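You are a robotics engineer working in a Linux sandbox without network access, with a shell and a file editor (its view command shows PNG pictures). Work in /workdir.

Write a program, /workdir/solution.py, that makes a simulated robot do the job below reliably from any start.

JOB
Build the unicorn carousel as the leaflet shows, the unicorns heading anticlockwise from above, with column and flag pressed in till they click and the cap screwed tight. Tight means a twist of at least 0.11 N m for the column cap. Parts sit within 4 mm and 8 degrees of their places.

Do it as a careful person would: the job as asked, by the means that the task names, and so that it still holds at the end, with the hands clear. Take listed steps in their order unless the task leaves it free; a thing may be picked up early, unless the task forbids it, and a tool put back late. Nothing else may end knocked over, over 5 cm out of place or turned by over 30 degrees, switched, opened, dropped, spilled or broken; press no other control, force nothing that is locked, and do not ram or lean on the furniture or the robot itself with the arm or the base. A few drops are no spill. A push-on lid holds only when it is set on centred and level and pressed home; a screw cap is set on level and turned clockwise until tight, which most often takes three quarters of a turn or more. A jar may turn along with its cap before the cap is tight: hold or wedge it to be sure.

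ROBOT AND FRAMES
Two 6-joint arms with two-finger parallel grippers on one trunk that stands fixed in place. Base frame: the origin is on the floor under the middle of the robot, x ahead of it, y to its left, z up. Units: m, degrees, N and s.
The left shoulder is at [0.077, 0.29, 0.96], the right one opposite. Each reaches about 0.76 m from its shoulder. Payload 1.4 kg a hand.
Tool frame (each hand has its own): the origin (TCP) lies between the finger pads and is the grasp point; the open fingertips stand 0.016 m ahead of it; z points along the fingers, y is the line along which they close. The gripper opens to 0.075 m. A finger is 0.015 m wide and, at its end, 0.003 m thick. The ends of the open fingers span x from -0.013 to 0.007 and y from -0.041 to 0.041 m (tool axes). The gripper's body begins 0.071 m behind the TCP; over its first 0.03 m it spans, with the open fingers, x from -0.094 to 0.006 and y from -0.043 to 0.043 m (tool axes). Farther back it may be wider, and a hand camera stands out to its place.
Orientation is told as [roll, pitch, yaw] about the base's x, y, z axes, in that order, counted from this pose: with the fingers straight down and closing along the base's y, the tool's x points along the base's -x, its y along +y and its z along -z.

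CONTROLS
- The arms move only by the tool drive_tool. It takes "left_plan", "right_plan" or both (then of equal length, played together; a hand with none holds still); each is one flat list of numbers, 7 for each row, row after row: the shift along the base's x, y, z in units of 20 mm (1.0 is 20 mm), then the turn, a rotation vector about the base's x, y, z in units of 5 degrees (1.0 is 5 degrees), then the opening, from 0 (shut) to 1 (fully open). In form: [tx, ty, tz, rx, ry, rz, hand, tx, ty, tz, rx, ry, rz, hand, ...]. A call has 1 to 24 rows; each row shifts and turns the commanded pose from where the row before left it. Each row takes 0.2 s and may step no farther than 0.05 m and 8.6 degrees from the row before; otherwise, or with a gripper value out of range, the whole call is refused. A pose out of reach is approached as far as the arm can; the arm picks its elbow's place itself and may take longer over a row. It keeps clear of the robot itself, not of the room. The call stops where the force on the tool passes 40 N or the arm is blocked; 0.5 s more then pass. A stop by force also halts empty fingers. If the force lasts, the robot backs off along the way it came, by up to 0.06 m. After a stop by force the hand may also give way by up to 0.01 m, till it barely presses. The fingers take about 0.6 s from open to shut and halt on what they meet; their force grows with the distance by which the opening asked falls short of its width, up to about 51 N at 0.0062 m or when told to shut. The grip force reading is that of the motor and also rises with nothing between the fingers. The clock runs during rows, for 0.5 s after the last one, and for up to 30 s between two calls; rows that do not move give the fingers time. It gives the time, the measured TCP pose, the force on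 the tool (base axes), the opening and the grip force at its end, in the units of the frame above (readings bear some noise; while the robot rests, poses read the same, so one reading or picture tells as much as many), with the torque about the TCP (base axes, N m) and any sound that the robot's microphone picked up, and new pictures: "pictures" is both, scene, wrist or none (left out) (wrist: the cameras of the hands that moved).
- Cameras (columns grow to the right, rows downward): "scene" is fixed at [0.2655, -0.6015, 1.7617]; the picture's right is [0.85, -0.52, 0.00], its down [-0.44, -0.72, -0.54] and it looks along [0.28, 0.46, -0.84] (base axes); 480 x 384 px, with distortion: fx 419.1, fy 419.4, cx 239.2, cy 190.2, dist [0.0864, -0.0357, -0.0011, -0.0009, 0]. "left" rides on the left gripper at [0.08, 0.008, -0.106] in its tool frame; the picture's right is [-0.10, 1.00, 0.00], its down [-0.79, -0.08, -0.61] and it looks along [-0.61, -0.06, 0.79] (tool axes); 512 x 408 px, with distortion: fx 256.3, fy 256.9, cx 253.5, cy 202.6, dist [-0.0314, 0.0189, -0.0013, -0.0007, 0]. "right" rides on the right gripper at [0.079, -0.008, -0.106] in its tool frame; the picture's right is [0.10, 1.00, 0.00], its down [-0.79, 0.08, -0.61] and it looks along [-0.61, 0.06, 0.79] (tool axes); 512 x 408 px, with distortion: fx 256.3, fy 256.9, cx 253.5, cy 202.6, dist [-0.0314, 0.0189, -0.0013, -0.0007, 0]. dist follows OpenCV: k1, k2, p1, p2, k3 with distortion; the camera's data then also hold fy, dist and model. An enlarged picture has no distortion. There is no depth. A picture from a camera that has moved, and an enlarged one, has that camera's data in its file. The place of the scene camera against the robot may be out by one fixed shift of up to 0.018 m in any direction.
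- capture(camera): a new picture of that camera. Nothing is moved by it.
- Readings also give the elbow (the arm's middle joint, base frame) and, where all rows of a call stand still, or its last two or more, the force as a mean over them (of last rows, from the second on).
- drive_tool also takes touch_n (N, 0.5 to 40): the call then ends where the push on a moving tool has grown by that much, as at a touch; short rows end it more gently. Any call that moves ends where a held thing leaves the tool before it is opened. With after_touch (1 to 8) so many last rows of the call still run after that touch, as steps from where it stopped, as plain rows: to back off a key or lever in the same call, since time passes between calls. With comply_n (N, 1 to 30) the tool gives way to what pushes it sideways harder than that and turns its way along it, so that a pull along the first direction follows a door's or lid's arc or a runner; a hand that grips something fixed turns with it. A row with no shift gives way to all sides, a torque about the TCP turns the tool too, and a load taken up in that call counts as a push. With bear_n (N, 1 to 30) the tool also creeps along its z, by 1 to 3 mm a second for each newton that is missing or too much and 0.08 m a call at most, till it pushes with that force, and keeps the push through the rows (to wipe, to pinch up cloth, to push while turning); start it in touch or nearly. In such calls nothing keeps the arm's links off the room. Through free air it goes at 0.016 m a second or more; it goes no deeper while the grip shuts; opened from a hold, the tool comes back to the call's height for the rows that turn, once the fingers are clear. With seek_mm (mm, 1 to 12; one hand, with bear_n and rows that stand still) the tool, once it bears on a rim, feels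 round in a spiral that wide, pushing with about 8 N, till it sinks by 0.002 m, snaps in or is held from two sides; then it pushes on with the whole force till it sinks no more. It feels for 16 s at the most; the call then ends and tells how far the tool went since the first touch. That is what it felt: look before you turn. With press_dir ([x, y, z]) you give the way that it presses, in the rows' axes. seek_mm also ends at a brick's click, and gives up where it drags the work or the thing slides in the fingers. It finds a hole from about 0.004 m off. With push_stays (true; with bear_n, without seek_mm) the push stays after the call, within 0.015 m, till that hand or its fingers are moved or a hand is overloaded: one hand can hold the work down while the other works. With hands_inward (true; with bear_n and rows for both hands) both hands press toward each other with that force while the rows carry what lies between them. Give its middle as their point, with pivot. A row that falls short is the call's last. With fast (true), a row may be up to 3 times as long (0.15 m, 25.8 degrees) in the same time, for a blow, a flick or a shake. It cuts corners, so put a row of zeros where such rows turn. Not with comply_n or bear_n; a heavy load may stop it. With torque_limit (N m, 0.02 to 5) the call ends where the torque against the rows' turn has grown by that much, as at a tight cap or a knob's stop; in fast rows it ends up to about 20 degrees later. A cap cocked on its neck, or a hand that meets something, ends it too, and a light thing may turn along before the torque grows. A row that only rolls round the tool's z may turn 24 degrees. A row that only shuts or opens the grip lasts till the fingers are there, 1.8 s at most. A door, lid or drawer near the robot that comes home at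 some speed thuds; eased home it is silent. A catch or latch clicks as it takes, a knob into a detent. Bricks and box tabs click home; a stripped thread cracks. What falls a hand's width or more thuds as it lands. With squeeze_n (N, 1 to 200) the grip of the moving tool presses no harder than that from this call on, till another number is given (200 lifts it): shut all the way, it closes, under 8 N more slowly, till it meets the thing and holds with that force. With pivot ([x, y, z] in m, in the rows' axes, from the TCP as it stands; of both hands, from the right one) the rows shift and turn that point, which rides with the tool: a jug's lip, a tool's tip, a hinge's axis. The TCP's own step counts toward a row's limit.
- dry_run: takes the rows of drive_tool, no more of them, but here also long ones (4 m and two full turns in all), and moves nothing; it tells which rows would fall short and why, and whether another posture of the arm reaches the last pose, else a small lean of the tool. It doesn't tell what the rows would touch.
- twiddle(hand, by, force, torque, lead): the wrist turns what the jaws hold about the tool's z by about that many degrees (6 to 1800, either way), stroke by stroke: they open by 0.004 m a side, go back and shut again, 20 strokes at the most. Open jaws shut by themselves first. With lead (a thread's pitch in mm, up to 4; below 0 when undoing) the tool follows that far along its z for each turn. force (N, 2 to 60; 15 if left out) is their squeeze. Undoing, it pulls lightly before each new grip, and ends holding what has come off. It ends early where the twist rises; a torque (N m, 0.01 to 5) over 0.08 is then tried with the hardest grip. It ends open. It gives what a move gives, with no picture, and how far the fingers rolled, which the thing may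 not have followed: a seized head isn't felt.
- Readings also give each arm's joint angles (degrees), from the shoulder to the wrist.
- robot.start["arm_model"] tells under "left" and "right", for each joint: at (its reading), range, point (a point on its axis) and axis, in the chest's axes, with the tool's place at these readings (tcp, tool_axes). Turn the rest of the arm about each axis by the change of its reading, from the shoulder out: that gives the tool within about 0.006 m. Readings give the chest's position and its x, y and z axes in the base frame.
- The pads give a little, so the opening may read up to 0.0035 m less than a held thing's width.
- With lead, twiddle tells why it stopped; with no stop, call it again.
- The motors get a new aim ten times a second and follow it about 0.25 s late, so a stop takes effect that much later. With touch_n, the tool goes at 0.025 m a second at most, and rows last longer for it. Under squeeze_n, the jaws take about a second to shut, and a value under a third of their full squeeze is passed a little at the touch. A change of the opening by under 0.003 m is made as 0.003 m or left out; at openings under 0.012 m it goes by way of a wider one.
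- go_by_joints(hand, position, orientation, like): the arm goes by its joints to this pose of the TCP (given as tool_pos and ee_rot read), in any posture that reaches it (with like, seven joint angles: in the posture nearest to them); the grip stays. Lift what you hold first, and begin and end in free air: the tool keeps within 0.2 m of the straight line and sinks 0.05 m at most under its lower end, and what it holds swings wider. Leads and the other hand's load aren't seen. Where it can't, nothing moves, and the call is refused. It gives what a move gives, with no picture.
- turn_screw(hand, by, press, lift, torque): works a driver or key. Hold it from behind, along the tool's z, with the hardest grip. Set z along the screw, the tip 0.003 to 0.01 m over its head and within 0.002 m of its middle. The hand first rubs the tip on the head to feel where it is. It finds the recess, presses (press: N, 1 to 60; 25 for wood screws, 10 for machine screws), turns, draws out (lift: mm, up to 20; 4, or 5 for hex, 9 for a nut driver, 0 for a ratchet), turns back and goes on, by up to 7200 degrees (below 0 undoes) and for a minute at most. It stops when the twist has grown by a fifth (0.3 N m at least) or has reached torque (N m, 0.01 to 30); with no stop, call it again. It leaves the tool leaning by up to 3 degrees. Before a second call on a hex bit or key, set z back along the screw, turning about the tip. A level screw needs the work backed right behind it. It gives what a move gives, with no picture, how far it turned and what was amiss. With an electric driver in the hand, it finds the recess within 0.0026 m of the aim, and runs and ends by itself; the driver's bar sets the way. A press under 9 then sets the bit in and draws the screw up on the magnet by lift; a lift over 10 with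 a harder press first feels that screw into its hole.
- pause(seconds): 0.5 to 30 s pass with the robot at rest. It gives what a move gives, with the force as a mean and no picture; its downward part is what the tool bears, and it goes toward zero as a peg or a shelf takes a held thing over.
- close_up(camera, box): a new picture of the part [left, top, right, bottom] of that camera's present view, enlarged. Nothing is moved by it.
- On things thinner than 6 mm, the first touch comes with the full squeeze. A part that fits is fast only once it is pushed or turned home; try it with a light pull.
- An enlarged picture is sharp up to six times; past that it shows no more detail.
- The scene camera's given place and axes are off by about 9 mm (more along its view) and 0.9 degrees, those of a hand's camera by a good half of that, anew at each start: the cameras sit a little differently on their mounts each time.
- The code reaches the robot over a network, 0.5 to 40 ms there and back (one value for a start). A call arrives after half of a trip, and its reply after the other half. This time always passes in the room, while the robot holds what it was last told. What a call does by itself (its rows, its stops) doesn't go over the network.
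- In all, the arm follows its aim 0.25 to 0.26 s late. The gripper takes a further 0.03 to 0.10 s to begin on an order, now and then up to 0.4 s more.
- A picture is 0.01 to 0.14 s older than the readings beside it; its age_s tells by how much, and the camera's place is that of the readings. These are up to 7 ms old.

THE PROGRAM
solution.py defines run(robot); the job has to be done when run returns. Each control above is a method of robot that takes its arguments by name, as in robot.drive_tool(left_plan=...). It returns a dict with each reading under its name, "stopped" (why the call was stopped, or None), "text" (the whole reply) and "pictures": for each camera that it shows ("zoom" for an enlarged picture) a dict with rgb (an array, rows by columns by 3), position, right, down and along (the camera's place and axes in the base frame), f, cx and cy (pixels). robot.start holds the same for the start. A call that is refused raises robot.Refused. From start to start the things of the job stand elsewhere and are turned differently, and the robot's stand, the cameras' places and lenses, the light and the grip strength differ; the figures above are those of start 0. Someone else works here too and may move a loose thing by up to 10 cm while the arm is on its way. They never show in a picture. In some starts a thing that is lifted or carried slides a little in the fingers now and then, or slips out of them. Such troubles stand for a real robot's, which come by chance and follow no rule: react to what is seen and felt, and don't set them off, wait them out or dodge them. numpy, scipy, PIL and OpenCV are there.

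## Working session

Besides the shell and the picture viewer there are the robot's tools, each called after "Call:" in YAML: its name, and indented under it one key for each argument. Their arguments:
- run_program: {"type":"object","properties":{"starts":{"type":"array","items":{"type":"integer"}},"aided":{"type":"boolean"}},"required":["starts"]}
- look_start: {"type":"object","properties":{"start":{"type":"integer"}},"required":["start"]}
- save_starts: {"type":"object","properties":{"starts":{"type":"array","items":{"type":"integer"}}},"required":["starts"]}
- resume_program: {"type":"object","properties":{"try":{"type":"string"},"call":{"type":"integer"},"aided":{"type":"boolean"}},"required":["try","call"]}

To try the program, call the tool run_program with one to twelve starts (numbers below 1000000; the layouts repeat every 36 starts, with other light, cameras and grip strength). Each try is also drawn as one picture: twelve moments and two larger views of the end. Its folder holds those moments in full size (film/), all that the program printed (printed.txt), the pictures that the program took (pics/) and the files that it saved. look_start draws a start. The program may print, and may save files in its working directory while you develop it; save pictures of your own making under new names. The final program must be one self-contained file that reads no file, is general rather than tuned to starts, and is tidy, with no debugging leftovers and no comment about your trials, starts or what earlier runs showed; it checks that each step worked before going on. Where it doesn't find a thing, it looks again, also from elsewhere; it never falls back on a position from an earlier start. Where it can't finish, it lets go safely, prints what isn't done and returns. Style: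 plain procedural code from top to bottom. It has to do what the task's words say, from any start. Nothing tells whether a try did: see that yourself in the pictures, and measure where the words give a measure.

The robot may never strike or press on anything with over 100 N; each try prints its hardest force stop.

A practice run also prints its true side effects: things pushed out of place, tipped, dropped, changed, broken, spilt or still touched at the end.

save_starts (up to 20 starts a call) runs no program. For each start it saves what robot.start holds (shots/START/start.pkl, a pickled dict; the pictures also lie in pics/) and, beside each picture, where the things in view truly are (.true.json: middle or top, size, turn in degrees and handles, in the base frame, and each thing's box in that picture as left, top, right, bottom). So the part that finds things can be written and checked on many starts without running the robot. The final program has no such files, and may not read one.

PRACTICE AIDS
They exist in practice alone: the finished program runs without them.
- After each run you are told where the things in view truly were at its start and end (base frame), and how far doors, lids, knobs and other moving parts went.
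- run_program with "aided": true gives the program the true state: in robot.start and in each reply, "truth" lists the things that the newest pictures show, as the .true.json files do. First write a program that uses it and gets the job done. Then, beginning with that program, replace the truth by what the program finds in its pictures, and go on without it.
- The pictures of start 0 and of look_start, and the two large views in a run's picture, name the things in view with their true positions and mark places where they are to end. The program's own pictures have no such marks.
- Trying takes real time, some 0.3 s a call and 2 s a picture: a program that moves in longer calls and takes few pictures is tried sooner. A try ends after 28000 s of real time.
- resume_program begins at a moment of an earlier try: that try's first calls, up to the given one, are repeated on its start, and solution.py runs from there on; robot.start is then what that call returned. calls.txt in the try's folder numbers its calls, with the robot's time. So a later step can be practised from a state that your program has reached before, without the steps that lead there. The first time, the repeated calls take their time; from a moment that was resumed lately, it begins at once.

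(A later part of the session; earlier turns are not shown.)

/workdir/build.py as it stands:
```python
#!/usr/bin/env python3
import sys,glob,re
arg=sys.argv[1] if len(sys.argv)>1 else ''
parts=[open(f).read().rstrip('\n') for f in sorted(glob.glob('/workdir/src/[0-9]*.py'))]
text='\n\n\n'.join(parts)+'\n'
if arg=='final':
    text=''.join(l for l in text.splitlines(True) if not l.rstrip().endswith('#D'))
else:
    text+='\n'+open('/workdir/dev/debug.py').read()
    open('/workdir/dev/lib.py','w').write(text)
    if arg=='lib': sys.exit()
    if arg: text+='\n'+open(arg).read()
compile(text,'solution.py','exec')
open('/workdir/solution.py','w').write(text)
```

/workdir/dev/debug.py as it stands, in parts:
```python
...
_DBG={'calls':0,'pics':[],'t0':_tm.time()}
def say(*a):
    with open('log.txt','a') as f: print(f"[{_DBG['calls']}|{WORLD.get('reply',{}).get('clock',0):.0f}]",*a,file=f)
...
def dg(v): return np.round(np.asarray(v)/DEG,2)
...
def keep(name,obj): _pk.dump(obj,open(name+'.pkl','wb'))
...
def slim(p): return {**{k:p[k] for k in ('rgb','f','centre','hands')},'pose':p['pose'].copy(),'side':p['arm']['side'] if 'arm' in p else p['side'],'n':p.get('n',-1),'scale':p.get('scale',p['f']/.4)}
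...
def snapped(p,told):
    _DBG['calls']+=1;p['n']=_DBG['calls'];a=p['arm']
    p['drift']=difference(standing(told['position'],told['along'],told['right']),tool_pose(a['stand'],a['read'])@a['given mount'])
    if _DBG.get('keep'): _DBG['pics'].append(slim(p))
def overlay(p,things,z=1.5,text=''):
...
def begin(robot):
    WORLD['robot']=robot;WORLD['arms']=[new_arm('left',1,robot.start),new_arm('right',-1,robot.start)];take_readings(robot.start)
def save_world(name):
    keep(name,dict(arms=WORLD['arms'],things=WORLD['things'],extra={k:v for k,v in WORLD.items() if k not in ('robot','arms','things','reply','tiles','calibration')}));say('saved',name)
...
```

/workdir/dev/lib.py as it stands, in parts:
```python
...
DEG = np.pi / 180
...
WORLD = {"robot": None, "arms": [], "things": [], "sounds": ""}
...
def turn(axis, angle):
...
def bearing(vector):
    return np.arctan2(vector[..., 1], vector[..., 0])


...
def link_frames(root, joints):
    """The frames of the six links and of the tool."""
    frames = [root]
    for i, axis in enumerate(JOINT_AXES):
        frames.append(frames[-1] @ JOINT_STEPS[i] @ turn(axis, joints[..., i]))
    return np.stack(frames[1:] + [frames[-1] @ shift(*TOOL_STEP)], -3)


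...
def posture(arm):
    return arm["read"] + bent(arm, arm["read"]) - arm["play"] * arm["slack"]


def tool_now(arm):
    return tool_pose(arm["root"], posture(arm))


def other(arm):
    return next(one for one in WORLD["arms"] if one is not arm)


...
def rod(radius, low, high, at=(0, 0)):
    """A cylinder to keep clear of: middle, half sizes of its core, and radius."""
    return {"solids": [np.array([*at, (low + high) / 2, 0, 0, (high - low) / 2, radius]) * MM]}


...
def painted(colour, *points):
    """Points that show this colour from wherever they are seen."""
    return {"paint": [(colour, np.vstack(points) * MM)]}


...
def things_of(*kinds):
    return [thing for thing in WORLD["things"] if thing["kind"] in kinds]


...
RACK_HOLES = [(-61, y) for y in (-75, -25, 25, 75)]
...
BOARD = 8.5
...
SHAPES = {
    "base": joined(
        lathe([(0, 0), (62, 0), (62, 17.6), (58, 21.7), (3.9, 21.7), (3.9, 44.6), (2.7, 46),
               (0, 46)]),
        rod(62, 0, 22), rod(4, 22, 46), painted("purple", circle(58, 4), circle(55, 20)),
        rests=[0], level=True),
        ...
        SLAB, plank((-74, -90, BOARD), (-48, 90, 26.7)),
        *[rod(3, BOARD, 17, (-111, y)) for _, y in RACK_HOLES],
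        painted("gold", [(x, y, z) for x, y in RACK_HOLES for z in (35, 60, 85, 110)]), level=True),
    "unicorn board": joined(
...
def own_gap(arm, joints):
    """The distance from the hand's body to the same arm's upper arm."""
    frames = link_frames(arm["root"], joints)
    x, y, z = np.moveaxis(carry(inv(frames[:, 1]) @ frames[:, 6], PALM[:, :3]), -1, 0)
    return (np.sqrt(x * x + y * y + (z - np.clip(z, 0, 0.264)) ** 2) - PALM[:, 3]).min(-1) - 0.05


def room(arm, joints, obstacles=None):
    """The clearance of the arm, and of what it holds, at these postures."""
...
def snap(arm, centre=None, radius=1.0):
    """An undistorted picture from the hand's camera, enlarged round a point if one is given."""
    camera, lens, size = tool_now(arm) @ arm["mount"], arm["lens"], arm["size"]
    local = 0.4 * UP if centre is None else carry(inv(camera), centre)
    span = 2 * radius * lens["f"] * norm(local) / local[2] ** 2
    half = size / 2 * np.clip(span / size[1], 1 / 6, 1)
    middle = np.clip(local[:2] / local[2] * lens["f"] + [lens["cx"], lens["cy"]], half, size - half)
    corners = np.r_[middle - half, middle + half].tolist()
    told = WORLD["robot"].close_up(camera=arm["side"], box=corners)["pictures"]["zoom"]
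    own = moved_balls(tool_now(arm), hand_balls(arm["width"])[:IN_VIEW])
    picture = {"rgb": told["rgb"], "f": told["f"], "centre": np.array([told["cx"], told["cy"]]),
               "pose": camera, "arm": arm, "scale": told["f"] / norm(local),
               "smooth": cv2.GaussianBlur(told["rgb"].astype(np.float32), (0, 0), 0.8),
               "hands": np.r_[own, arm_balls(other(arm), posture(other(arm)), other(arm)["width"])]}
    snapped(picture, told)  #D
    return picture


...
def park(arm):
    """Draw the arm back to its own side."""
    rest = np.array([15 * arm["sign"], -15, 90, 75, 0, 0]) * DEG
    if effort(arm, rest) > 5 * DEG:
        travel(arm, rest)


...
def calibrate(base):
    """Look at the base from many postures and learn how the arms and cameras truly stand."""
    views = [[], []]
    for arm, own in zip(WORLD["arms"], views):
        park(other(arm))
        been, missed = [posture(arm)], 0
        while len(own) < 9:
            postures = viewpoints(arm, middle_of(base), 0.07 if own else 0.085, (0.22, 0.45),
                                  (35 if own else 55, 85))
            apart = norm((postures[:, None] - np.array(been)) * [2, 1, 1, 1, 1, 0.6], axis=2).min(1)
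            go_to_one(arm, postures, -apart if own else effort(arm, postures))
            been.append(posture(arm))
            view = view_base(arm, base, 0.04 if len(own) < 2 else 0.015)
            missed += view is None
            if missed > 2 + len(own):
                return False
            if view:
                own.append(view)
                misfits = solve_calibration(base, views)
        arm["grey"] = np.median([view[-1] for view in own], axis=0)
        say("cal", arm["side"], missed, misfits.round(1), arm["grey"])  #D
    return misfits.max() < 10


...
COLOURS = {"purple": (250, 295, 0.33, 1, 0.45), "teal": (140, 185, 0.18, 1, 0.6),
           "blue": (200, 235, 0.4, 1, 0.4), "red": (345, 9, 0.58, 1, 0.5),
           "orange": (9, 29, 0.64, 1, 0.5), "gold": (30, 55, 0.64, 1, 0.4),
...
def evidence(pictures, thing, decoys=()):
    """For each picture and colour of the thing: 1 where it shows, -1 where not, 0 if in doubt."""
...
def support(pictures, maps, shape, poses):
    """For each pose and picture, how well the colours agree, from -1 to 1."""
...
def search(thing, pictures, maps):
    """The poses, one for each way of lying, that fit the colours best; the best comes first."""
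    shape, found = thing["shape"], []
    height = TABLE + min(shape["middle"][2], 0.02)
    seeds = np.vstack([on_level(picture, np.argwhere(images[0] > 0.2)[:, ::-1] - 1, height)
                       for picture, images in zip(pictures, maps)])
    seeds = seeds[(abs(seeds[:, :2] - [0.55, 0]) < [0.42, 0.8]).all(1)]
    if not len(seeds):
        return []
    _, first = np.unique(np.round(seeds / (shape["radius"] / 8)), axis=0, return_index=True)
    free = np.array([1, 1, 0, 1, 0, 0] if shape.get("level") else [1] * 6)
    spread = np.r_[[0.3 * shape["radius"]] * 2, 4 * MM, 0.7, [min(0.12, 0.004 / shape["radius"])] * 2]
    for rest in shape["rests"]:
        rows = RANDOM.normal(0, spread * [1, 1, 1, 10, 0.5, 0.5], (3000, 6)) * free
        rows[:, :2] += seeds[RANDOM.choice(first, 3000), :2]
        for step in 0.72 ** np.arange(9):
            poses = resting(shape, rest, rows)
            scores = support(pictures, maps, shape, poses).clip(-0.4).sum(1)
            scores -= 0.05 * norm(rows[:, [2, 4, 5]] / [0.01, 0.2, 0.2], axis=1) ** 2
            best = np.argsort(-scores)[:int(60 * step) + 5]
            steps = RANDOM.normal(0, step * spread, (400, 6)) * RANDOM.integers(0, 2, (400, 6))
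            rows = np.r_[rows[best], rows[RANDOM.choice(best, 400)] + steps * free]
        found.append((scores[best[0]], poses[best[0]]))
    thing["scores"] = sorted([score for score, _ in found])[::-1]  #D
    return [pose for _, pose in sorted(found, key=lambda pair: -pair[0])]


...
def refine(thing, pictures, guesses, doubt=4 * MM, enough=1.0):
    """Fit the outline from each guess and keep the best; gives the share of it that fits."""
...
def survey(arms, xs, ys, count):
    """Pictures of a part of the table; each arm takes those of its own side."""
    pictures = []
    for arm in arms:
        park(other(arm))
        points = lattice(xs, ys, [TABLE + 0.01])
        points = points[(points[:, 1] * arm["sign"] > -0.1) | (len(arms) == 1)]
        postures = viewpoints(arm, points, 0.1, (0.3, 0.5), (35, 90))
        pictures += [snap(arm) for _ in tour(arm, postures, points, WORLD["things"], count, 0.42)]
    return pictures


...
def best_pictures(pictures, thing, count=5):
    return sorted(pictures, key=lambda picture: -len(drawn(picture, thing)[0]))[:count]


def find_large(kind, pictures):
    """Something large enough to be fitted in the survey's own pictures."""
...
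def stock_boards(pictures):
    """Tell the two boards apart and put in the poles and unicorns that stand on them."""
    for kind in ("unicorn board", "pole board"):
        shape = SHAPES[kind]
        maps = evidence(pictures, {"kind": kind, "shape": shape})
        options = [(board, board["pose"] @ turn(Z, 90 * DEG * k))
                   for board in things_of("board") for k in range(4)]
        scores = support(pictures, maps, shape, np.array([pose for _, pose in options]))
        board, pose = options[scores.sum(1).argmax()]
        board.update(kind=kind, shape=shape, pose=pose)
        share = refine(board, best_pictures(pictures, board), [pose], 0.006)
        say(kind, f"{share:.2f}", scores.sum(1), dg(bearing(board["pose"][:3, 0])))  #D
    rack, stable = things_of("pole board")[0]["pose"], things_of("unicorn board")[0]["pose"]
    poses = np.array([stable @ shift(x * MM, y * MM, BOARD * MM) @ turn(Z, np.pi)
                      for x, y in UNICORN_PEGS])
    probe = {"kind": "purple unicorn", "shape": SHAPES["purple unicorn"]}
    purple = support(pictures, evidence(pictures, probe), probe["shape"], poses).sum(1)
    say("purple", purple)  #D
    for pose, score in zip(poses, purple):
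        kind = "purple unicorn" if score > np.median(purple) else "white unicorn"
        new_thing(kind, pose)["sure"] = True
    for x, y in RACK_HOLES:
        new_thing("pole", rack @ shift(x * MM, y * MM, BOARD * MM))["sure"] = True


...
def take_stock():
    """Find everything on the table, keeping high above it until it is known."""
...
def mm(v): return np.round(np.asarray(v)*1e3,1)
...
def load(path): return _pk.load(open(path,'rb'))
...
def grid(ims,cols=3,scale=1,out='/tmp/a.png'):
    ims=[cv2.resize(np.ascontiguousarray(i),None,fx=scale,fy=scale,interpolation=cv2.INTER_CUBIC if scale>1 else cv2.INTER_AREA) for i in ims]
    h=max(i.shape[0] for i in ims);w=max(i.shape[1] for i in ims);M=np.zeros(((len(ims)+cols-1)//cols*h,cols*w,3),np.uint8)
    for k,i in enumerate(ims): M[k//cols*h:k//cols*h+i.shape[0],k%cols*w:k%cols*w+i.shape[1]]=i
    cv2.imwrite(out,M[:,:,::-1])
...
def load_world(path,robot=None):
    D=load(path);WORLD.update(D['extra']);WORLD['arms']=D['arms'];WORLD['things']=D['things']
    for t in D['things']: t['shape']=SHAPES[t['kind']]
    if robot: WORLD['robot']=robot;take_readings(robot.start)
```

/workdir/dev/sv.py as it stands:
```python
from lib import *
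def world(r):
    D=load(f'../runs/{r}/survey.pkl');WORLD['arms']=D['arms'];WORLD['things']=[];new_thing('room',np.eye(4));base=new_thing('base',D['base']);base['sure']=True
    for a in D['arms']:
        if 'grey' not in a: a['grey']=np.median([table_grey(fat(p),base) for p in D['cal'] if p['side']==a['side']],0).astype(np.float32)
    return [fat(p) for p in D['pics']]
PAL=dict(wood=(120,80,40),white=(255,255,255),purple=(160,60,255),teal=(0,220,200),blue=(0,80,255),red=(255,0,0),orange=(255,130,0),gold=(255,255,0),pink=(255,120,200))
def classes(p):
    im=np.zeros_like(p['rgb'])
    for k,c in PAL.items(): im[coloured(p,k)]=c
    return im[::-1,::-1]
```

```bash
cd /workdir; python3 - <<'E'
import re
def sub(path,a,b):
    s=open(path).read(); assert s.count(a)==1,(path,a,s.count(a)); open(path,'w').write(s.replace(a,b))
sub('src/60_vision.py','span = 2 * radius * lens["f"]','span = 2 * max(radius, 0.07) * lens["f"]')
sub('src/70_search.py','"red": (345, 9, 0.58, 1, 0.5)','"red": (345, 9, 0.35, 1, 0.5)')
sub('src/70_search.py','< [0.42, 0.8]).all(1)]','< [0.42, 0.7]).all(1)]')
sub('src/70_search.py','''    for kind in ("unicorn board", "pole board"):
        shape = SHAPES[kind]
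        maps = evidence(pictures, {"kind": kind, "shape": shape})
        options = [(board, board["pose"] @ turn(Z, 90 * DEG * k))
                   for board in things_of("board") for k in range(4)]
        scores = support(pictures, maps, shape, np.array([pose for _, pose in options]))
        board, pose = options[scores.sum(1).argmax()]
        board.update(kind=kind, shape=shape, pose=pose)
        share = refine(board, best_pictures(pictures, board), [pose], 0.006)
        say(kind, f"{share:.2f}", scores.sum(1), dg(bearing(board["pose"][:3, 0])))  #D
''','''    shape = SHAPES["unicorn board"]
    maps = evidence(pictures, {"kind": "unicorn board", "shape": shape})
    stable = max(things_of("board"), key=lambda board: support(
        pictures, maps, shape, board["pose"] @ turn(Z, np.arange(4) * 90 * DEG)).sum(1).max())
    for board in things_of("board"):
        board["kind"] = "unicorn board" if board is stable else "pole board"
        board["shape"] = SHAPES[board["kind"]]
        options = board["pose"] @ turn(Z, np.arange(4) * 90 * DEG)
        if board is stable:
            options = [options[support(pictures, maps, shape, options).sum(1).argmax()]]
        share = refine(board, best_pictures(pictures, board), options, 0.006)
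        say(board["kind"], f"{share:.2f}", dg(bearing(board["pose"][:3, 0])))  #D
''')
sub('src/45_parts.py','''        *[rod(3, BOARD, 17, (-111, y)) for _, y in RACK_HOLES],
        painted("gold", [(x, y, z) for x, y in RACK_HOLES for z in (35, 60, 85, 110)]), level=True),''','''        *[rod(3, BOARD, 17, (-111, y)) for _, y in RACK_HOLES], level=True),''')
sub('dev/debug.py',"    if _DBG.get('keep'): _DBG['pics'].append(slim(p))","    if _DBG.get('keep'): _DBG['pics'].append(dict(slim(p),tag=_DBG.get('tag')))")
sub('src/70_search.py','''    park(other(arm))
    corners = thing["shape"]["corners"]''','''    park(other(arm))
    _DBG["tag"] = (thing["kind"], _DBG["calls"], thing["pose"].copy())  #D
    corners = thing["shape"]["corners"]''')
sub('src/70_search.py','''    pictures = []
    for arm in arms:''','''    pictures = []
    _DBG["tag"] = None  #D
    for arm in arms:''')
E
cat > dev/t_survey.py <<'E'
def run(robot):
    begin(robot);t0=_tm.time();_DBG['draw']=1;_DBG['keep']=1
    try: take_stock()
    except Trouble as e: print('TROUBLE',e)
    print('t',round(_tm.time()-t0));save_world('world')
    if 'tiles' in WORLD: keep('survey',dict(pics=[slim(p) for p in WORLD['tiles']],base=things_of('base')[0]['pose'],arms=WORLD['arms'],close=[p for p in _DBG['pics'] if p['tag']]))
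E
./build.py dev/t_survey.py; cat > dev/o1.py <<'E'
from sv import *
import lib,time
lib.say=lambda *a:print(*a)
for r in ['014_start0','014_start3','017_start1','017_start2','018_start0','018_start3']:
    try: P=world(r)
    except Exception as e: print(r,e);continue
    t=time.time()
    find_large('board',P);find_large('board',P);stock_boards(P);print(r,time.time()-t)
E
./py o1.py
```

```text
board 0.79 [603.7 234.2 744. ]
board 0.77 [ 599.4 -356.8  743.8]
unicorn board 0.80 4.52
pole board 0.78 0.57
purple [ 3.26 -1.56  3.17 -1.27]
014_start0 2.835341691970825
board 0.85 [405.8 252.1 743.4]
board 0.65 [ 384.6 -348.7  743.6]
board 0.65 [ 384.6 -348.9  743.7]
board 0.65 [ 384.7 -348.5  743.6]
unicorn board 0.85 -3.01
pole board 0.65 0.42
purple [ 3.05 -2.    3.06 -0.79]
014_start3 4.163712739944458
board 0.79 [593.3 316.  743.8]
board 0.78 [ 575.9 -299.5  743.9]
unicorn board 0.80 5.82
pole board 0.79 -0.39
purple [ 3.38 -0.86  1.25 -0.55]
017_start1 2.1232616901397705
board 0.75 [475.9 244.4 743.2]
board 0.77 [ 472.  -375.3  743.9]
unicorn board 0.75 -0.64
pole board 0.78 2.26
purple [ 1.88 -0.94  0.71 -1.27]
017_start2 2.1008365154266357
board 0.72 [603.5 235.3 743.7]
board 0.72 [ 601.3 -357.   744.2]
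unicorn board 0.72 4.74
pole board 0.76 0.72
purple [11.69 -4.1  10.35 -4.57]
018_start0 6.858278274536133
board 0.80 [407.6 253.2 743.2]
board 0.70 [ 387.2 -348.7  743. ]
unicorn board 0.79 -2.77
pole board 0.73 0.53
purple [11.26 -5.4   9.07 -5.71]
018_start3 6.0088629722595215
```

Call:
run_program:
  starts: [0,3,4,5]

```text
start 0: the program ran to its end; ended at 388 s after 153 calls; force stops 0; side effects: none; picture: runs/019_start0/film.png
truly, at the start (base frame, m): carousel base middle [0.592, -0.027, 0.763], turned -73.0 degrees; bearing disc middle [0.679, -0.226, 0.754], turned -39.0 degrees; carousel deck middle [0.736, -0.44, 0.764], turned -144.0 degrees; carousel pole middle [0.544, -0.281, 0.811], turned -89.0 degrees; long straw middle [0.427, -0.12, 0.76], turned -94.0 degrees; foam unicorn middle [0.502, 0.33, 0.779], turned -175.0 degrees; carousel pole middle [0.545, -0.331, 0.811], turned -89.0 degrees; short straw middle [0.4, -0.39, 0.749], turned -148.0 degrees; foam unicorn middle [0.507, 0.28, 0.779], turned -175.0 degrees; carousel pole middle [0.546, -0.381, 0.811], turned -89.0 degrees; long straw middle [0.564, -0.197, 0.745], turned -1.0 degrees; foam unicorn middle [0.511, 0.23, 0.779], turned -175.0 degrees; carousel pole middle [0.547, -0.431, 0.811], turned -89.0 degrees; short straw middle [0.572, -0.488, 0.758], turned -89.0 degrees; foam unicorn middle [0.516, 0.18, 0.779], turned -175.0 degrees; striped canopy middle [0.682, 0.376, 0.775], turned -94.0 degrees
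truly, at the end (base frame, m): carousel base middle [0.592, -0.027, 0.763], turned -73.0 degrees; bearing disc middle [0.679, -0.226, 0.754], turned -39.0 degrees; carousel deck middle [0.736, -0.44, 0.764], turned -144.0 degrees; carousel pole middle [0.544, -0.281, 0.811], turned -89.0 degrees; long straw middle [0.427, -0.12, 0.76], turned -94.0 degrees; foam unicorn middle [0.502, 0.33, 0.779], turned -175.0 degrees; carousel pole middle [0.545, -0.331, 0.811], turned -89.0 degrees; short straw middle [0.4, -0.39, 0.749], turned -148.0 degrees; foam unicorn middle [0.507, 0.28, 0.779], turned -175.0 degrees; carousel pole middle [0.546, -0.381, 0.811], turned -89.0 degrees; long straw middle [0.564, -0.197, 0.745], turned -1.0 degrees; foam unicorn middle [0.511, 0.23, 0.779], turned -175.0 degrees; carousel pole middle [0.547, -0.431, 0.811], turned -89.0 degrees; short straw middle [0.572, -0.488, 0.758], turned -89.0 degrees; foam unicorn middle [0.516, 0.18, 0.779], turned -175.0 degrees; striped canopy middle [0.682, 0.376, 0.775], turned -94.0 degrees
t 161

start 3: the program ran to its end; ended at 399 s after 159 calls; force stops 0; side effects: none; picture: runs/019_start3/film.png
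truly, at the start (base frame, m): carousel base middle [0.374, -0.037, 0.763], turned -76.0 degrees; bearing disc middle [0.309, -0.551, 0.745], turned -172.0 degrees; carousel deck middle [0.487, -0.426, 0.764], turned 2.0 degrees; carousel pole middle [0.327, -0.277, 0.811], turned -90.0 degrees; long straw middle [0.274, -0.059, 0.76], turned 171.0 degrees; foam unicorn middle [0.326, 0.357, 0.779], turned 177.0 degrees; carousel pole middle [0.327, -0.327, 0.811], turned -90.0 degrees; short straw middle [0.326, -0.244, 0.758], turned -45.0 degrees; foam unicorn middle [0.323, 0.307, 0.779], turned 177.0 degrees; carousel pole middle [0.327, -0.377, 0.811], turned -90.0 degrees; foam unicorn middle [0.32, 0.257, 0.779], turned 177.0 degrees; carousel pole middle [0.327, -0.427, 0.811], turned -90.0 degrees; short straw middle [0.233, -0.171, 0.749], turned -19.0 degrees; foam unicorn middle [0.317, 0.207, 0.779], turned 177.0 degrees; striped canopy middle [0.495, 0.37, 0.776], turned -32.0 degrees; roof crown middle [0.524, -0.05, 0.752], turned -165.0 degrees
truly, at the end (base frame, m): carousel base middle [0.374, -0.037, 0.763], turned -76.0 degrees; bearing disc middle [0.309, -0.551, 0.745], turned -172.0 degrees; carousel deck middle [0.487, -0.426, 0.764], turned 2.0 degrees; carousel pole middle [0.327, -0.277, 0.811], turned -90.0 degrees; long straw middle [0.274, -0.059, 0.76], turned 171.0 degrees; foam unicorn middle [0.326, 0.357, 0.779], turned 177.0 degrees; carousel pole middle [0.327, -0.327, 0.811], turned -90.0 degrees; short straw middle [0.326, -0.244, 0.758], turned -45.0 degrees; foam unicorn middle [0.323, 0.307, 0.779], turned 177.0 degrees; carousel pole middle [0.327, -0.377, 0.811], turned -90.0 degrees; foam unicorn middle [0.32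, 0.257, 0.779], turned 177.0 degrees; carousel pole middle [0.327, -0.427, 0.811], turned -90.0 degrees; short straw middle [0.233, -0.171, 0.749], turned -19.0 degrees; foam unicorn middle [0.317, 0.207, 0.779], turned 177.0 degrees; striped canopy middle [0.495, 0.37, 0.776], turned -32.0 degrees; roof crown middle [0.524, -0.05, 0.752], turned -165.0 degrees
t 162

start 4: the program ran to its end; ended at 207 s after 87 calls; force stops 0; side effects: none; picture: runs/019_start4/film.png
truly, at the start (base frame, m): carousel base middle [0.495, 0.124, 0.763], turned -85.0 degrees; bearing disc middle [0.742, -0.152, 0.745], turned -168.0 degrees; carousel deck middle [0.525, -0.244, 0.764], turned -93.0 degrees; carousel pole middle [0.414, -0.118, 0.811], turned -93.0 degrees; long straw middle [0.359, 0.144, 0.76], turned -171.0 degrees; foam unicorn middle [0.394, 0.5, 0.779], turned 180.0 degrees; carousel pole middle [0.412, -0.168, 0.811], turned -93.0 degrees; short straw middle [0.636, -0.035, 0.749], turned 151.0 degrees; foam unicorn middle [0.394, 0.45, 0.779], turned -180.0 degrees; carousel pole middle [0.409, -0.218, 0.811], turned -93.0 degrees; long straw middle [0.586, 0.057, 0.76], turned 111.0 degrees; foam unicorn middle [0.394, 0.4, 0.779], turned -180.0 degrees; carousel pole middle [0.407, -0.268, 0.811], turned -93.0 degrees; short straw middle [0.337, -0.349, 0.749], turned -16.0 degrees; foam unicorn middle [0.394, 0.35, 0.779], turned -180.0 degrees; striped canopy middle [0.573, 0.363, 0.777], turned -76.0 degrees
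truly, at the end (base frame, m): carousel base middle [0.495, 0.124, 0.763], turned -85.0 degrees; bearing disc middle [0.742, -0.152, 0.745], turned -168.0 degrees; carousel deck middle [0.525, -0.244, 0.764], turned -93.0 degrees; carousel pole middle [0.414, -0.118, 0.811], turned -93.0 degrees; long straw middle [0.359, 0.144, 0.76], turned -171.0 degrees; foam unicorn middle [0.394, 0.5, 0.779], turned 180.0 degrees; carousel pole middle [0.412, -0.168, 0.811], turned -93.0 degrees; short straw middle [0.636, -0.035, 0.749], turned 151.0 degrees; foam unicorn middle [0.394, 0.45, 0.779], turned -180.0 degrees; carousel pole middle [0.409, -0.218, 0.811], turned -93.0 degrees; long straw middle [0.586, 0.057, 0.76], turned 111.0 degrees; foam unicorn middle [0.394, 0.4, 0.779], turned -180.0 degrees; carousel pole middle [0.407, -0.268, 0.811], turned -93.0 degrees; short straw middle [0.337, -0.349, 0.749], turned -16.0 degrees; foam unicorn middle [0.394, 0.35, 0.779], turned -180.0 degrees; striped canopy middle [0.573, 0.363, 0.777], turned -76.0 degrees
TROUBLE the right arm was stopped: stopped in row 16 (right hand): the arm was blocked; the commanded pose is now the measured one
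t 78

start 5: the program ran to its end; ended at 373 s after 151 calls; force stops 0; side effects: none; picture: runs/019_start5/film.png
truly, at the start (base frame, m): carousel base middle [0.47, -0.022, 0.763], turned -72.0 degrees; bearing disc middle [0.449, -0.552, 0.745], turned 178.0 degrees; carousel deck middle [0.598, -0.414, 0.764], turned 131.0 degrees; carousel pole middle [0.427, -0.277, 0.811], turned -90.0 degrees; long straw middle [0.625, -0.027, 0.76], turned -78.0 degrees; foam unicorn middle [0.382, 0.332, 0.779], turned 175.0 degrees; carousel pole middle [0.427, -0.327, 0.811], turned -90.0 degrees; short straw middle [0.625, -0.132, 0.749], turned 160.0 degrees; foam unicorn middle [0.377, 0.282, 0.779], turned 175.0 degrees; carousel pole middle [0.427, -0.377, 0.811], turned -90.0 degrees; long straw middle [0.437, -0.454, 0.769], turned 39.0 degrees; foam unicorn middle [0.372, 0.232, 0.779], turned 175.0 degrees; carousel pole middle [0.427, -0.427, 0.811], turned -90.0 degrees; short straw middle [0.401, -0.173, 0.749], turned -17.0 degrees; foam unicorn middle [0.367, 0.182, 0.779], turned 175.0 degrees; striped canopy middle [0.582, 0.334, 0.774], turned -23.0 degrees
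truly, at the end (base frame, m): carousel base middle [0.47, -0.022, 0.763], turned -72.0 degrees; bearing disc middle [0.449, -0.552, 0.745], turned 178.0 degrees; carousel deck middle [0.598, -0.414, 0.764], turned 131.0 degrees; carousel pole middle [0.427, -0.277, 0.811], turned -90.0 degrees; long straw middle [0.625, -0.027, 0.76], turned -78.0 degrees; foam unicorn middle [0.382, 0.332, 0.779], turned 175.0 degrees; carousel pole middle [0.427, -0.327, 0.811], turned -90.0 degrees; short straw middle [0.625, -0.132, 0.749], turned 160.0 degrees; foam unicorn middle [0.377, 0.282, 0.779], turned 175.0 degrees; carousel pole middle [0.427, -0.377, 0.811], turned -90.0 degrees; long straw middle [0.437, -0.454, 0.769], turned 39.0 degrees; foam unicorn middle [0.372, 0.232, 0.779], turned 175.0 degrees; carousel pole middle [0.427, -0.427, 0.811], turned -90.0 degrees; short straw middle [0.401, -0.173, 0.749], turned -17.0 degrees; foam unicorn middle [0.367, 0.182, 0.779], turned 175.0 degrees; striped canopy middle [0.582, 0.334, 0.774], turned -23.0 degrees
t 157
```

```bash
cd /workdir; for s in 0 3 4 5; do echo == $s; cut -c1-150 runs/019_start$s/log.txt; done; tail -4 runs/019_start4/calls.txt | cut -c1-1500; head -c 600 runs/019_start4/calls.txt
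```

```text
== 0
[29|69] cal left 0 [1.4 0.7 0.8 1.  1.6 2.5 1.1 0.9 1.1] [108.73 109.28 111.77]
[52|130] cal right 0 [1.4 0.7 0.8 1.  1.6 2.5 1.1 0.8 1.1 2.5 1.7 1.9 2.1 1.2 1.9 3.5 1.5 1. ] [109.3  109.04 113.34]
[86|214] leaflet 0.94 [853. -57. 873.]
[91|227] recognise deck share 0.81 colours 1.00 [ 727.4 -445.2  765.1] lean 0.1 moved 1.3
[97|241] recognise canopy share 0.87 colours 0.58 [679.2 371.5 774.5] lean 4.8 moved 3.1
[103|257] recognise column share 0.66 colours 0.52 [ 442.2 -143.5  762. ] lean 91.0 moved 2.5
[103|257] board 0.85 [ 601.  -356.8  744. ]
[103|257] board 0.88 [603.4 234.1 743.5]
[103|257] pole board 0.85 0.83
[103|257] unicorn board 0.87 4.62
[103|257] purple [ 3.06 -0.6   2.74 -0.72]
[107|268] recognise disc share 0.88 colours 0.99 [ 669.  -231.2  757.8] lean 0.3 moved 4.4
[113|284] recognise cap share 0.68 colours 1.00 [409.5 148.  751.9] lean 0.0 moved 0.7
[118|295] recognise crown share 0.83 colours 0.59 [496.5 377.6 756.7] lean 15.6 moved 1.7
[124|314] recognise flag share 0.29 colours 0.48 [ 568.2 -202.6  748. ] lean 90.2 moved 20.7
[130|331] recognise flag share 0.77 colours 0.95 [582.6 181.7 753.8] lean 96.6 moved 3.5
[137|351] recognise long straw share 0.79 colours 0.93 [ 557.2 -200.9  746.7] lean 86.8 moved 0.8
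[142|362] recognise short straw share 0.77 colours 0.96 [ 563.1 -491.3  759. ] lean 0.8 moved 2.0
[148|376] recognise long straw share 0.74 colours 0.46 [ 421.4 -122.3  758. ] lean 0.0 moved 2.3
[153|388] recognise short straw share 0.78 colours 0.86 [ 392.8 -392.6  749.4] lean 0.3 moved 1.4
[153|388] saved world
== 3
[30|70] cal left 0 [3.5 4.1 2.4 1.8 4.9 3.2 1.8 2.6 1.9] [135.85 126.69 130.05]
[55|129] cal right 0 [3.5 4.  2.4 1.8 4.9 3.2 1.8 2.6 1.9 1.4 1.  0.9 1.1 0.6 1.2 1.4 1.4 1.3] [107.19 108.78 114.96]
[95|230] leaflet 0.95 [699.  -48.7 871.8]
[100|243] recognise deck share 0.79 colours 1.00 [ 483.  -423.1  764.1] lean 0.1 moved 1.9
[106|259] recognise canopy share 0.57 colours 0.60 [484.6 370.5 773.1] lean 6.1 moved 2.1
[113|279] recognise column share 0.79 colours 0.54 [ 259.  -240.2  769.9] lean 90.7 moved 111.9
[113|279] board 0.81 [406.4 253.1 743.5]
[113|279] board 0.94 [ 385.5 -347.8  743.7]
[113|279] unicorn board 0.81 -2.92
[113|279] pole board 0.88 0.54
[113|279] purple [ 3.91 -1.6   3.88 -1.85]
[119|296] recognise disc share 0.69 colours 1.00 [ 306.1 -548.9  745.6] lean 0.5 moved 1.4
[127|319] recognise cap share 0.71 colours 0.85 [482.8 225.2 762.5] lean 1.1 moved 16.7
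[134|338] recognise crown share 0.83 colours 0.44 [517.  -46.8 751.8] lean 0.1 moved 4.2
[140|355] recognise flag share 0.83 colours 0.98 [217.3 432.5 741.8] lean 96.8 moved 4.5
[146|370] recognise long straw share 0.83 colours 0.70 [266.3 -57.3 759.3] lean 0.3 moved 1.7
[150|379] recognise short straw share 0.76 colours 0.53 [ 226.3 -170.8  746.5] lean 0.4 moved 4.0
[154|388] recognise long straw share 0.83 colours 0.74 [ 215.  -225.2  760.8] lean 0.2 moved 7.2
[159|399] recognise short straw share 0.81 colours 0.98 [ 320.9 -242.2  757.1] lean 0.5 moved 1.5
[159|399] saved world
== 4
[31|74] cal left 0 [3.5 1.2 2.3 1.  1.3 1.3 1.3 0.6 0.8] [118.38 118.14 121.71]
[53|130] cal right 0 [3.5 1.2 2.3 1.  1.3 1.3 1.3 0.6 0.8 7.  1.7 2.8 2.9 1.1 2.1 1.6 2.1 3.3] [120.98 118.38 121.97]
[87|207] EVENT right stopped in row 16 (right hand): the arm was blocked; the commanded pose is now the measured one None
[87|207] saved world
== 5
[29|70] cal left 0 [3.4 1.1 2.1 1.3 1.9 2.4 0.9 2.2 2.7] [131.72 122.65 122.48]
[50|118] cal right 0 [3.4 1.2 2.1 1.3 1.9 2.4 0.9 2.2 2.7 1.9 1.1 1.2 1.9 2.  1.2 1.2 3.1 1.6] [123.72 119.95 122.04]
[87|212] leaflet 0.94 [793.7   6.5 873.4]
[92|223] recognise deck share 0.80 colours 1.00 [ 610.2 -402.3  764.4] lean 0.0 moved 6.6
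[98|240] recognise canopy share 0.84 colours 0.61 [583.6 348.8 775.9] lean 4.2 moved 4.3
[104|256] recognise column share 0.81 colours 0.39 [ 587.2 -260.6  770.3] lean 90.9 moved 17.8
[104|256] board 0.83 [471.8 234.4 743.5]
[104|256] board 0.82 [ 503.6 -339.3  743.8]
[104|256] unicorn board 0.84 -4.32
[104|256] pole board 0.84 0.73
[104|256] purple [ 1.72 -2.1   3.58 -1.21]
[110|273] recognise disc share 0.70 colours 1.00 [ 463.2 -540.6  746.6] lean 0.7 moved 1.1
[115|288] recognise cap share 0.73 colours 0.98 [333.2 133.4 760.3] lean 0.8 moved 14.7
[121|303] recognise crown share 0.85 colours 0.50 [ 525.  -134.4  751.9] lean 0.2 moved 2.2
[125|313] recognise flag share 0.24 colours 0.50 [ 440.4 -434.2  757.3] lean 90.9 moved 37.3
[130|325] recognise flag share 0.75 colours 0.88 [607.  116.9 747. ] lean 101.5 moved 1.1
[136|339] recognise long straw share 0.89 colours 1.00 [633.1 -14.9 760.2] lean 0.1 moved 1.6
[141|352] recognise short straw share 0.76 colours 0.90 [ 409.1 -163.3  749.4] lean 0.7 moved 2.2
[147|366] recognise long straw share 0.87 colours 0.69 [ 449.5 -443.   769.9] lean 0.3 moved 4.2
[151|373] recognise short straw share 0.82 colours 0.96 [ 635.6 -119.2  748.1] lean 0.9 moved 2.6
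[151|373] saved world
84 202.2 s drive_tool
85 203.5 s drive_tool
86 203.5 s close_up
87 207.2 s drive_tool
1 2.4 s drive_tool
2 4.7 s drive_tool
3 8.5 s drive_tool
4 8.5 s close_up
5 13.8 s drive_tool
6 14.9 s drive_tool
7 14.9 s close_up
8 17.4 s drive_tool
9 17.4 s close_up
10 23.2 s drive_tool
11 24.3 s drive_tool
12 24.3 s close_up
13 28.0 s drive_tool
14 28.0 s close_up
15 33.7 s drive_tool
16 37.2 s drive_tool
17 37.2 s close_up
18 42.7 s drive_tool
19 44.2 s drive_tool
20 44.2 s close_up
21 49.8 s drive_tool
22 52.1 s drive_tool
23 52.1 s close_up
24 56.2 s drive_tool
25 56.2 s close_up
26 61.8 s drive_tool
27 65.9 s drive_tool
28 65.9 s close_up
29 71.4 s drive_tool
30 74.1 s drive_tool
31 
```

View /workdir/runs/019_start4/film.png

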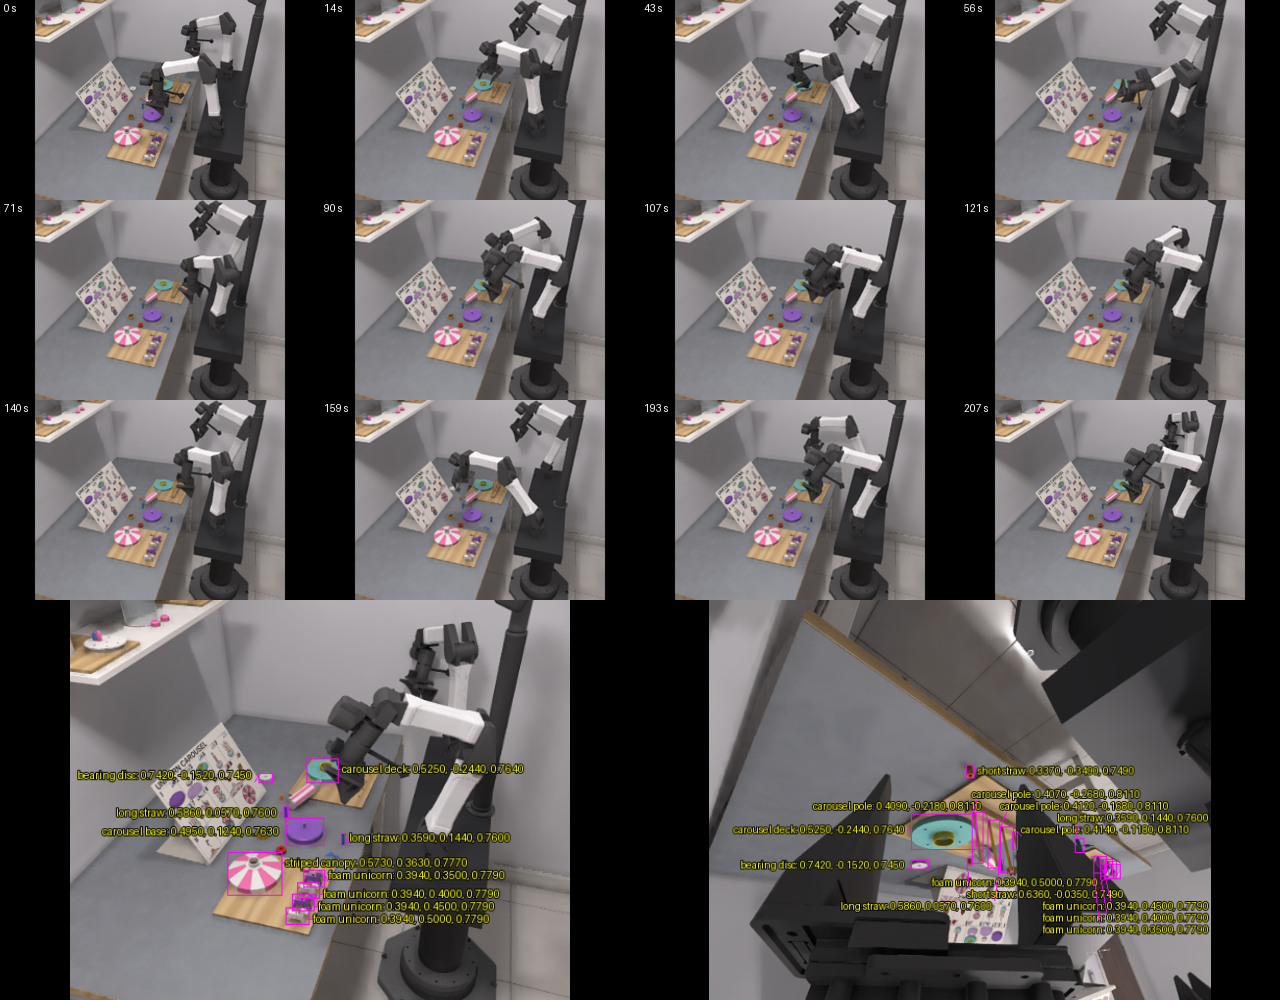

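```bash
cd /workdir; cat > dev/o1.py <<'E'
from lib import *
load_world('../runs/019_start4/world.pkl')
for a in WORLD['arms']:
    print(a['side'],dg(a['read']),dg(a['command']),a['wrench'],own_gap(a,posture(a)[None]),room(a,posture(a)[None]),mm(tool_now(a)[:3,3]))
    F=link_frames(a['root'],posture(a));print(mm(F[:,:3,3]))
E
./py o1.py; ls runs/019_start4 runs/019_start4/film; python3 - <<'E'
import pickle
s=pickle.load(open('/workdir/shots/0/start.pkl','rb'))
for j in s['arm_model']['right']['joints'] if 'joints' in s['arm_model']['right'] else s['arm_model']['right'].items(): print(j)
E
```

```text
left [ 14.93 -15.86  90.1   76.66  -0.1   -0.12] [ 14.3  -16.65  91.16  76.66  -0.71  -1.14] [ 0.4   0.2  -0.6   0.02  0.05 -0.02] [0.08] [0.04] [ 302.1  365.5 1109.8]
[[  61.3  299.7  956.5]
 [  80.6  304.9  956.8]
 [   7.8  286.2 1209.9]
 [ 217.5  343.4 1337.9]
 [ 254.8  353.2 1274.7]
 [ 254.8  353.2 1274.7]
 [ 302.1  365.5 1109.8]]
right [-56.58   9.24 100.17  81.19 -16.92 -93.1 ] [-56.58   9.24 100.17  81.19 -16.92 -93.1 ] [6.1  3.9  1.5  0.2  0.11 0.01] [0.16] [0.04] [ 219.2 -531.2  953.6]
[[  58.7 -299.7  962.3]
 [  69.8 -316.3  962.5]
 [  91.6 -352.4 1223.1]
 [ 231.7 -560.6 1197.5]
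 [ 226.4 -551.6 1124.2]
 [ 226.4 -551.6 1124.2]
 [ 219.2 -531.2  953.6]]
runs/019_start4:
calls.txt
film
film.png
fit
log.txt
pics
printed.txt
solution.py
world.pkl

runs/019_start4/film:
00_0s.png
01_14s.png
02_43s.png
03_56s.png
04_71s.png
05_90s.png
06_107s.png
07_121s.png
08_140s.png
09_159s.png
10_193s.png
11_207s.png
('at', [-32.41, 5.71, 0.0, 95.27, 79.45, 90.1, -31.85])
('range', [[-148.0, 173.0], [-88.0, 118.0], [0.0, 0.0], [2.0, 175.0], [-88.0, 88.0], [2.0, 178.0], [-118.0, 118.0]])
('point', [[0.06, -0.3, -0.0409], [0.0769, -0.3107, 0.0], [0.0769, -0.3107, 0.0], [0.0991, -0.3248, 0.2627], [0.3118, -0.4598, 0.2749], [0.3446, -0.4807, 0.2006], [0.311, -0.4595, 0.1656]])
('axis', [[0.0, 0.0, 1.0], [0.536, 0.8442, 0.0], [0.0, 0.0, 0.0], [0.536, 0.8442, 0.0], [0.536, 0.8442, 0.0], [-0.8442, 0.536, 0.0075], [-0.0073, 0.0026, -1.0]])
('slides', [False, False, False, False, False, False, False])
('tcp', [0.2661, -0.4587, 0.0349])
('tool_axes', [[-0.9999, 0.0098, 0.0073], [0.0098, 1.0, 0.0025], [-0.0073, 0.0026, -1.0]])
```

```bash
cd /workdir; cat > dev/t_x.py <<'E'
def run(robot):
    load_world('/workdir/runs/019_start4/world.pkl',robot)
    say(robot.start['text'])
    for d in [(-1,0,0),(0,0,-1),(0,1,0),(-1,1,-1),(0,-1,0)]:
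        rows=np.tile(np.r_[np.array(d)*0.5,0,0,0,1],(16,1))
        say(d,robot.dry_run(right_plan=rows.ravel().tolist())['text'][:700])
E
./build.py dev/t_x.py; ls runs/019_start4/pics | tail -3
```

```text
106_zoom.png
110_zoom.json
110_zoom.png
```

Call:
resume_program:
  try: "019_start4"
  call: 87

```text
start 4: the program ran to its end; ended at 207 s after 5 calls; force stops 0; side effects: none; picture: runs/020_start4/film.png
truly, at the start (base frame, m): carousel base middle [0.495, 0.124, 0.763], turned -85.0 degrees; bearing disc middle [0.742, -0.152, 0.745], turned -168.0 degrees; carousel deck middle [0.525, -0.244, 0.764], turned -93.0 degrees; carousel pole middle [0.414, -0.118, 0.811], turned -93.0 degrees; long straw middle [0.359, 0.144, 0.76], turned -171.0 degrees; foam unicorn middle [0.394, 0.5, 0.779], turned 180.0 degrees; carousel pole middle [0.412, -0.168, 0.811], turned -93.0 degrees; short straw middle [0.636, -0.035, 0.749], turned 151.0 degrees; foam unicorn middle [0.394, 0.45, 0.779], turned -180.0 degrees; carousel pole middle [0.409, -0.218, 0.811], turned -93.0 degrees; long straw middle [0.586, 0.057, 0.76], turned 111.0 degrees; foam unicorn middle [0.394, 0.4, 0.779], turned -180.0 degrees; carousel pole middle [0.407, -0.268, 0.811], turned -93.0 degrees; short straw middle [0.337, -0.349, 0.749], turned -16.0 degrees; foam unicorn middle [0.394, 0.35, 0.779], turned -180.0 degrees; striped canopy middle [0.573, 0.363, 0.777], turned -76.0 degrees
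truly, at the end (base frame, m): carousel base middle [0.495, 0.124, 0.763], turned -85.0 degrees; bearing disc middle [0.742, -0.152, 0.745], turned -168.0 degrees; carousel deck middle [0.525, -0.244, 0.764], turned -93.0 degrees; carousel pole middle [0.414, -0.118, 0.811], turned -93.0 degrees; long straw middle [0.359, 0.144, 0.76], turned -171.0 degrees; foam unicorn middle [0.394, 0.5, 0.779], turned 180.0 degrees; carousel pole middle [0.412, -0.168, 0.811], turned -93.0 degrees; short straw middle [0.636, -0.035, 0.749], turned 151.0 degrees; foam unicorn middle [0.394, 0.45, 0.779], turned -180.0 degrees; carousel pole middle [0.409, -0.218, 0.811], turned -93.0 degrees; long straw middle [0.586, 0.057, 0.76], turned 111.0 degrees; foam unicorn middle [0.394, 0.4, 0.779], turned -180.0 degrees; carousel pole middle [0.407, -0.268, 0.811], turned -93.0 degrees; short straw middle [0.337, -0.349, 0.749], turned -16.0 degrees; foam unicorn middle [0.394, 0.35, 0.779], turned -180.0 degrees; striped canopy middle [0.573, 0.363, 0.777], turned -76.0 degrees
```

```bash
cd /workdir; cat runs/020_start4/log.txt
```

```text
[0|207] clock: 207.2
left_tool_pos: [0.2977, 0.3635, 1.1071]
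left_ee_rot: [0.0, -29.1, 15.1]
left_force: [0.2, -0.1, -0.6]
left_moment: [0.01, 0.06, 0.01]
left_grip_width: 0.075
left_gripper_force: 0.1
left_joint angles: [-14.9, -15.8, 0.0, 90.1, 76.6, 90.1, 0.1]
left_elbow: [0.0102, 0.287, 1.2141]
right_tool_pos: [0.2142, -0.5224, 0.954]
right_ee_rot: [10.1, -17.2, 33.4]
right_force: [5.7, 2.6, 0.8]
right_moment: [0.16, 0.1, 0.02]
right_grip_width: 0.075
right_gripper_force: 0.1
right_joint angles: [-56.6, 9.2, 0.0, 100.1, 81.2, 73.1, -93.1]
right_elbow: [0.0941, -0.352, 1.2211]
right joints allow a turn about the tool's z of: [220.0, -20.0]
the right forearm leant on something, up to 34 N
chest position: [0.0002, 0.0004, 0.9601]
chest axes: [[1.0, 0.0, -0.0002], [0.0, 1.0, -0.0004], [0.0002, 0.0004, 1.0]]
stops so far: 1
stopped in row 16 (right hand): the arm was blocked; the commanded pose is now the measured one
[0|207] (-1, 0, 0) right hand would fall short: row 15, 16 (row 15: joint 6 at its end (1 is at the shoulder); short by 0.009 m and 0.0 degrees; no clear posture reaches the last pose from here; it does with the tool turned by [-15.0, 3.0, -1.0] degrees about the base axes)
[0|207] (0, 0, -1) every row is in reach
[0|207] (0, 1, 0) every row is in reach
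[0|207] (-1, 1, -1) right hand would fall short: row 9, 10, 11, 12, 13, 14, 15, 16 (row 9: the arm would meet the robot's body; short by 0.017 m and 0.0 degrees; no clear posture reaches the last pose from here)
[0|207] (0, -1, 0) right hand would fall short: row 11, 13, 14, 16 (row 11: joint 4 at its end (1 is at the shoulder); short by 0.011 m and 0.0 degrees; no clear posture reaches the last pose from here; it does with the tool turned by [-12.0, -8.0, -4.0] degrees about the base axes)
```

```bash
cd /workdir; cat > dev/o1.py <<'E'
from lib import *
import json
ims=[]
for s in range(20):
    S=load(f'../shots/{s}/start.pkl');im=S['pictures']['scene']['rgb'].copy();cv2.putText(im,str(s),(5,30),0,1,(255,255,0),2);ims.append(im)
    T=json.load(open(f'../shots/{s}/pics/000_scene.true.json'))['things']
    b=[t for t in T if t['name']=='carousel base']
    print(s,b[0]['centre'] if b else None,np.round(S['pictures']['scene']['position'],2))
grid(ims,5,.62)
E
./py o1.py
```

```text
0 [0.592, -0.027, 0.763] [ 0.27 -0.6   1.76]
1 [0.593, 0.006, 0.763] [ 0.32 -0.35  1.88]
2 [0.52, -0.035, 0.763] [0.18 0.17 1.84]
3 [0.374, -0.037, 0.763] [ 0.14 -0.31  1.85]
4 [0.495, 0.124, 0.763] [0.04 1.41 1.84]
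5 [0.47, -0.022, 0.763] [0.11 0.69 1.45]
6 [0.39, 0.0, 0.763] [0.06 0.9  1.2 ]
7 [0.531, 0.02, 0.763] [0.27 0.79 1.42]
8 [0.55, 0.011, 0.763] [-0.21  1.12  2.05]
9 [0.463, -0.008, 0.763] [-0.13  0.88  1.91]
10 [0.43, 0.024, 0.763] [ 0.09 -0.17  1.9 ]
11 [0.408, 0.065, 0.763] [ 0.18 -0.18  1.88]
12 [0.44, 0.05, 0.763] [0.01 0.92 1.18]
13 [0.427, -0.037, 0.763] [ 0.14 -0.27  1.81]
14 [0.488, 0.08, 0.763] [0.06 0.86 1.41]
15 [0.37, 0.115, 0.763] [0.19 1.23 1.61]
16 [0.421, 0.021, 0.763] [-0.72  0.83  1.88]
17 [0.47, -0.051, 0.763] [0.14 0.77 1.48]
18 [0.359, -0.103, 0.763] [-0.23 -0.66  2.03]
19 [0.561, -0.001, 0.763] [0.23 0.12 1.89]
```

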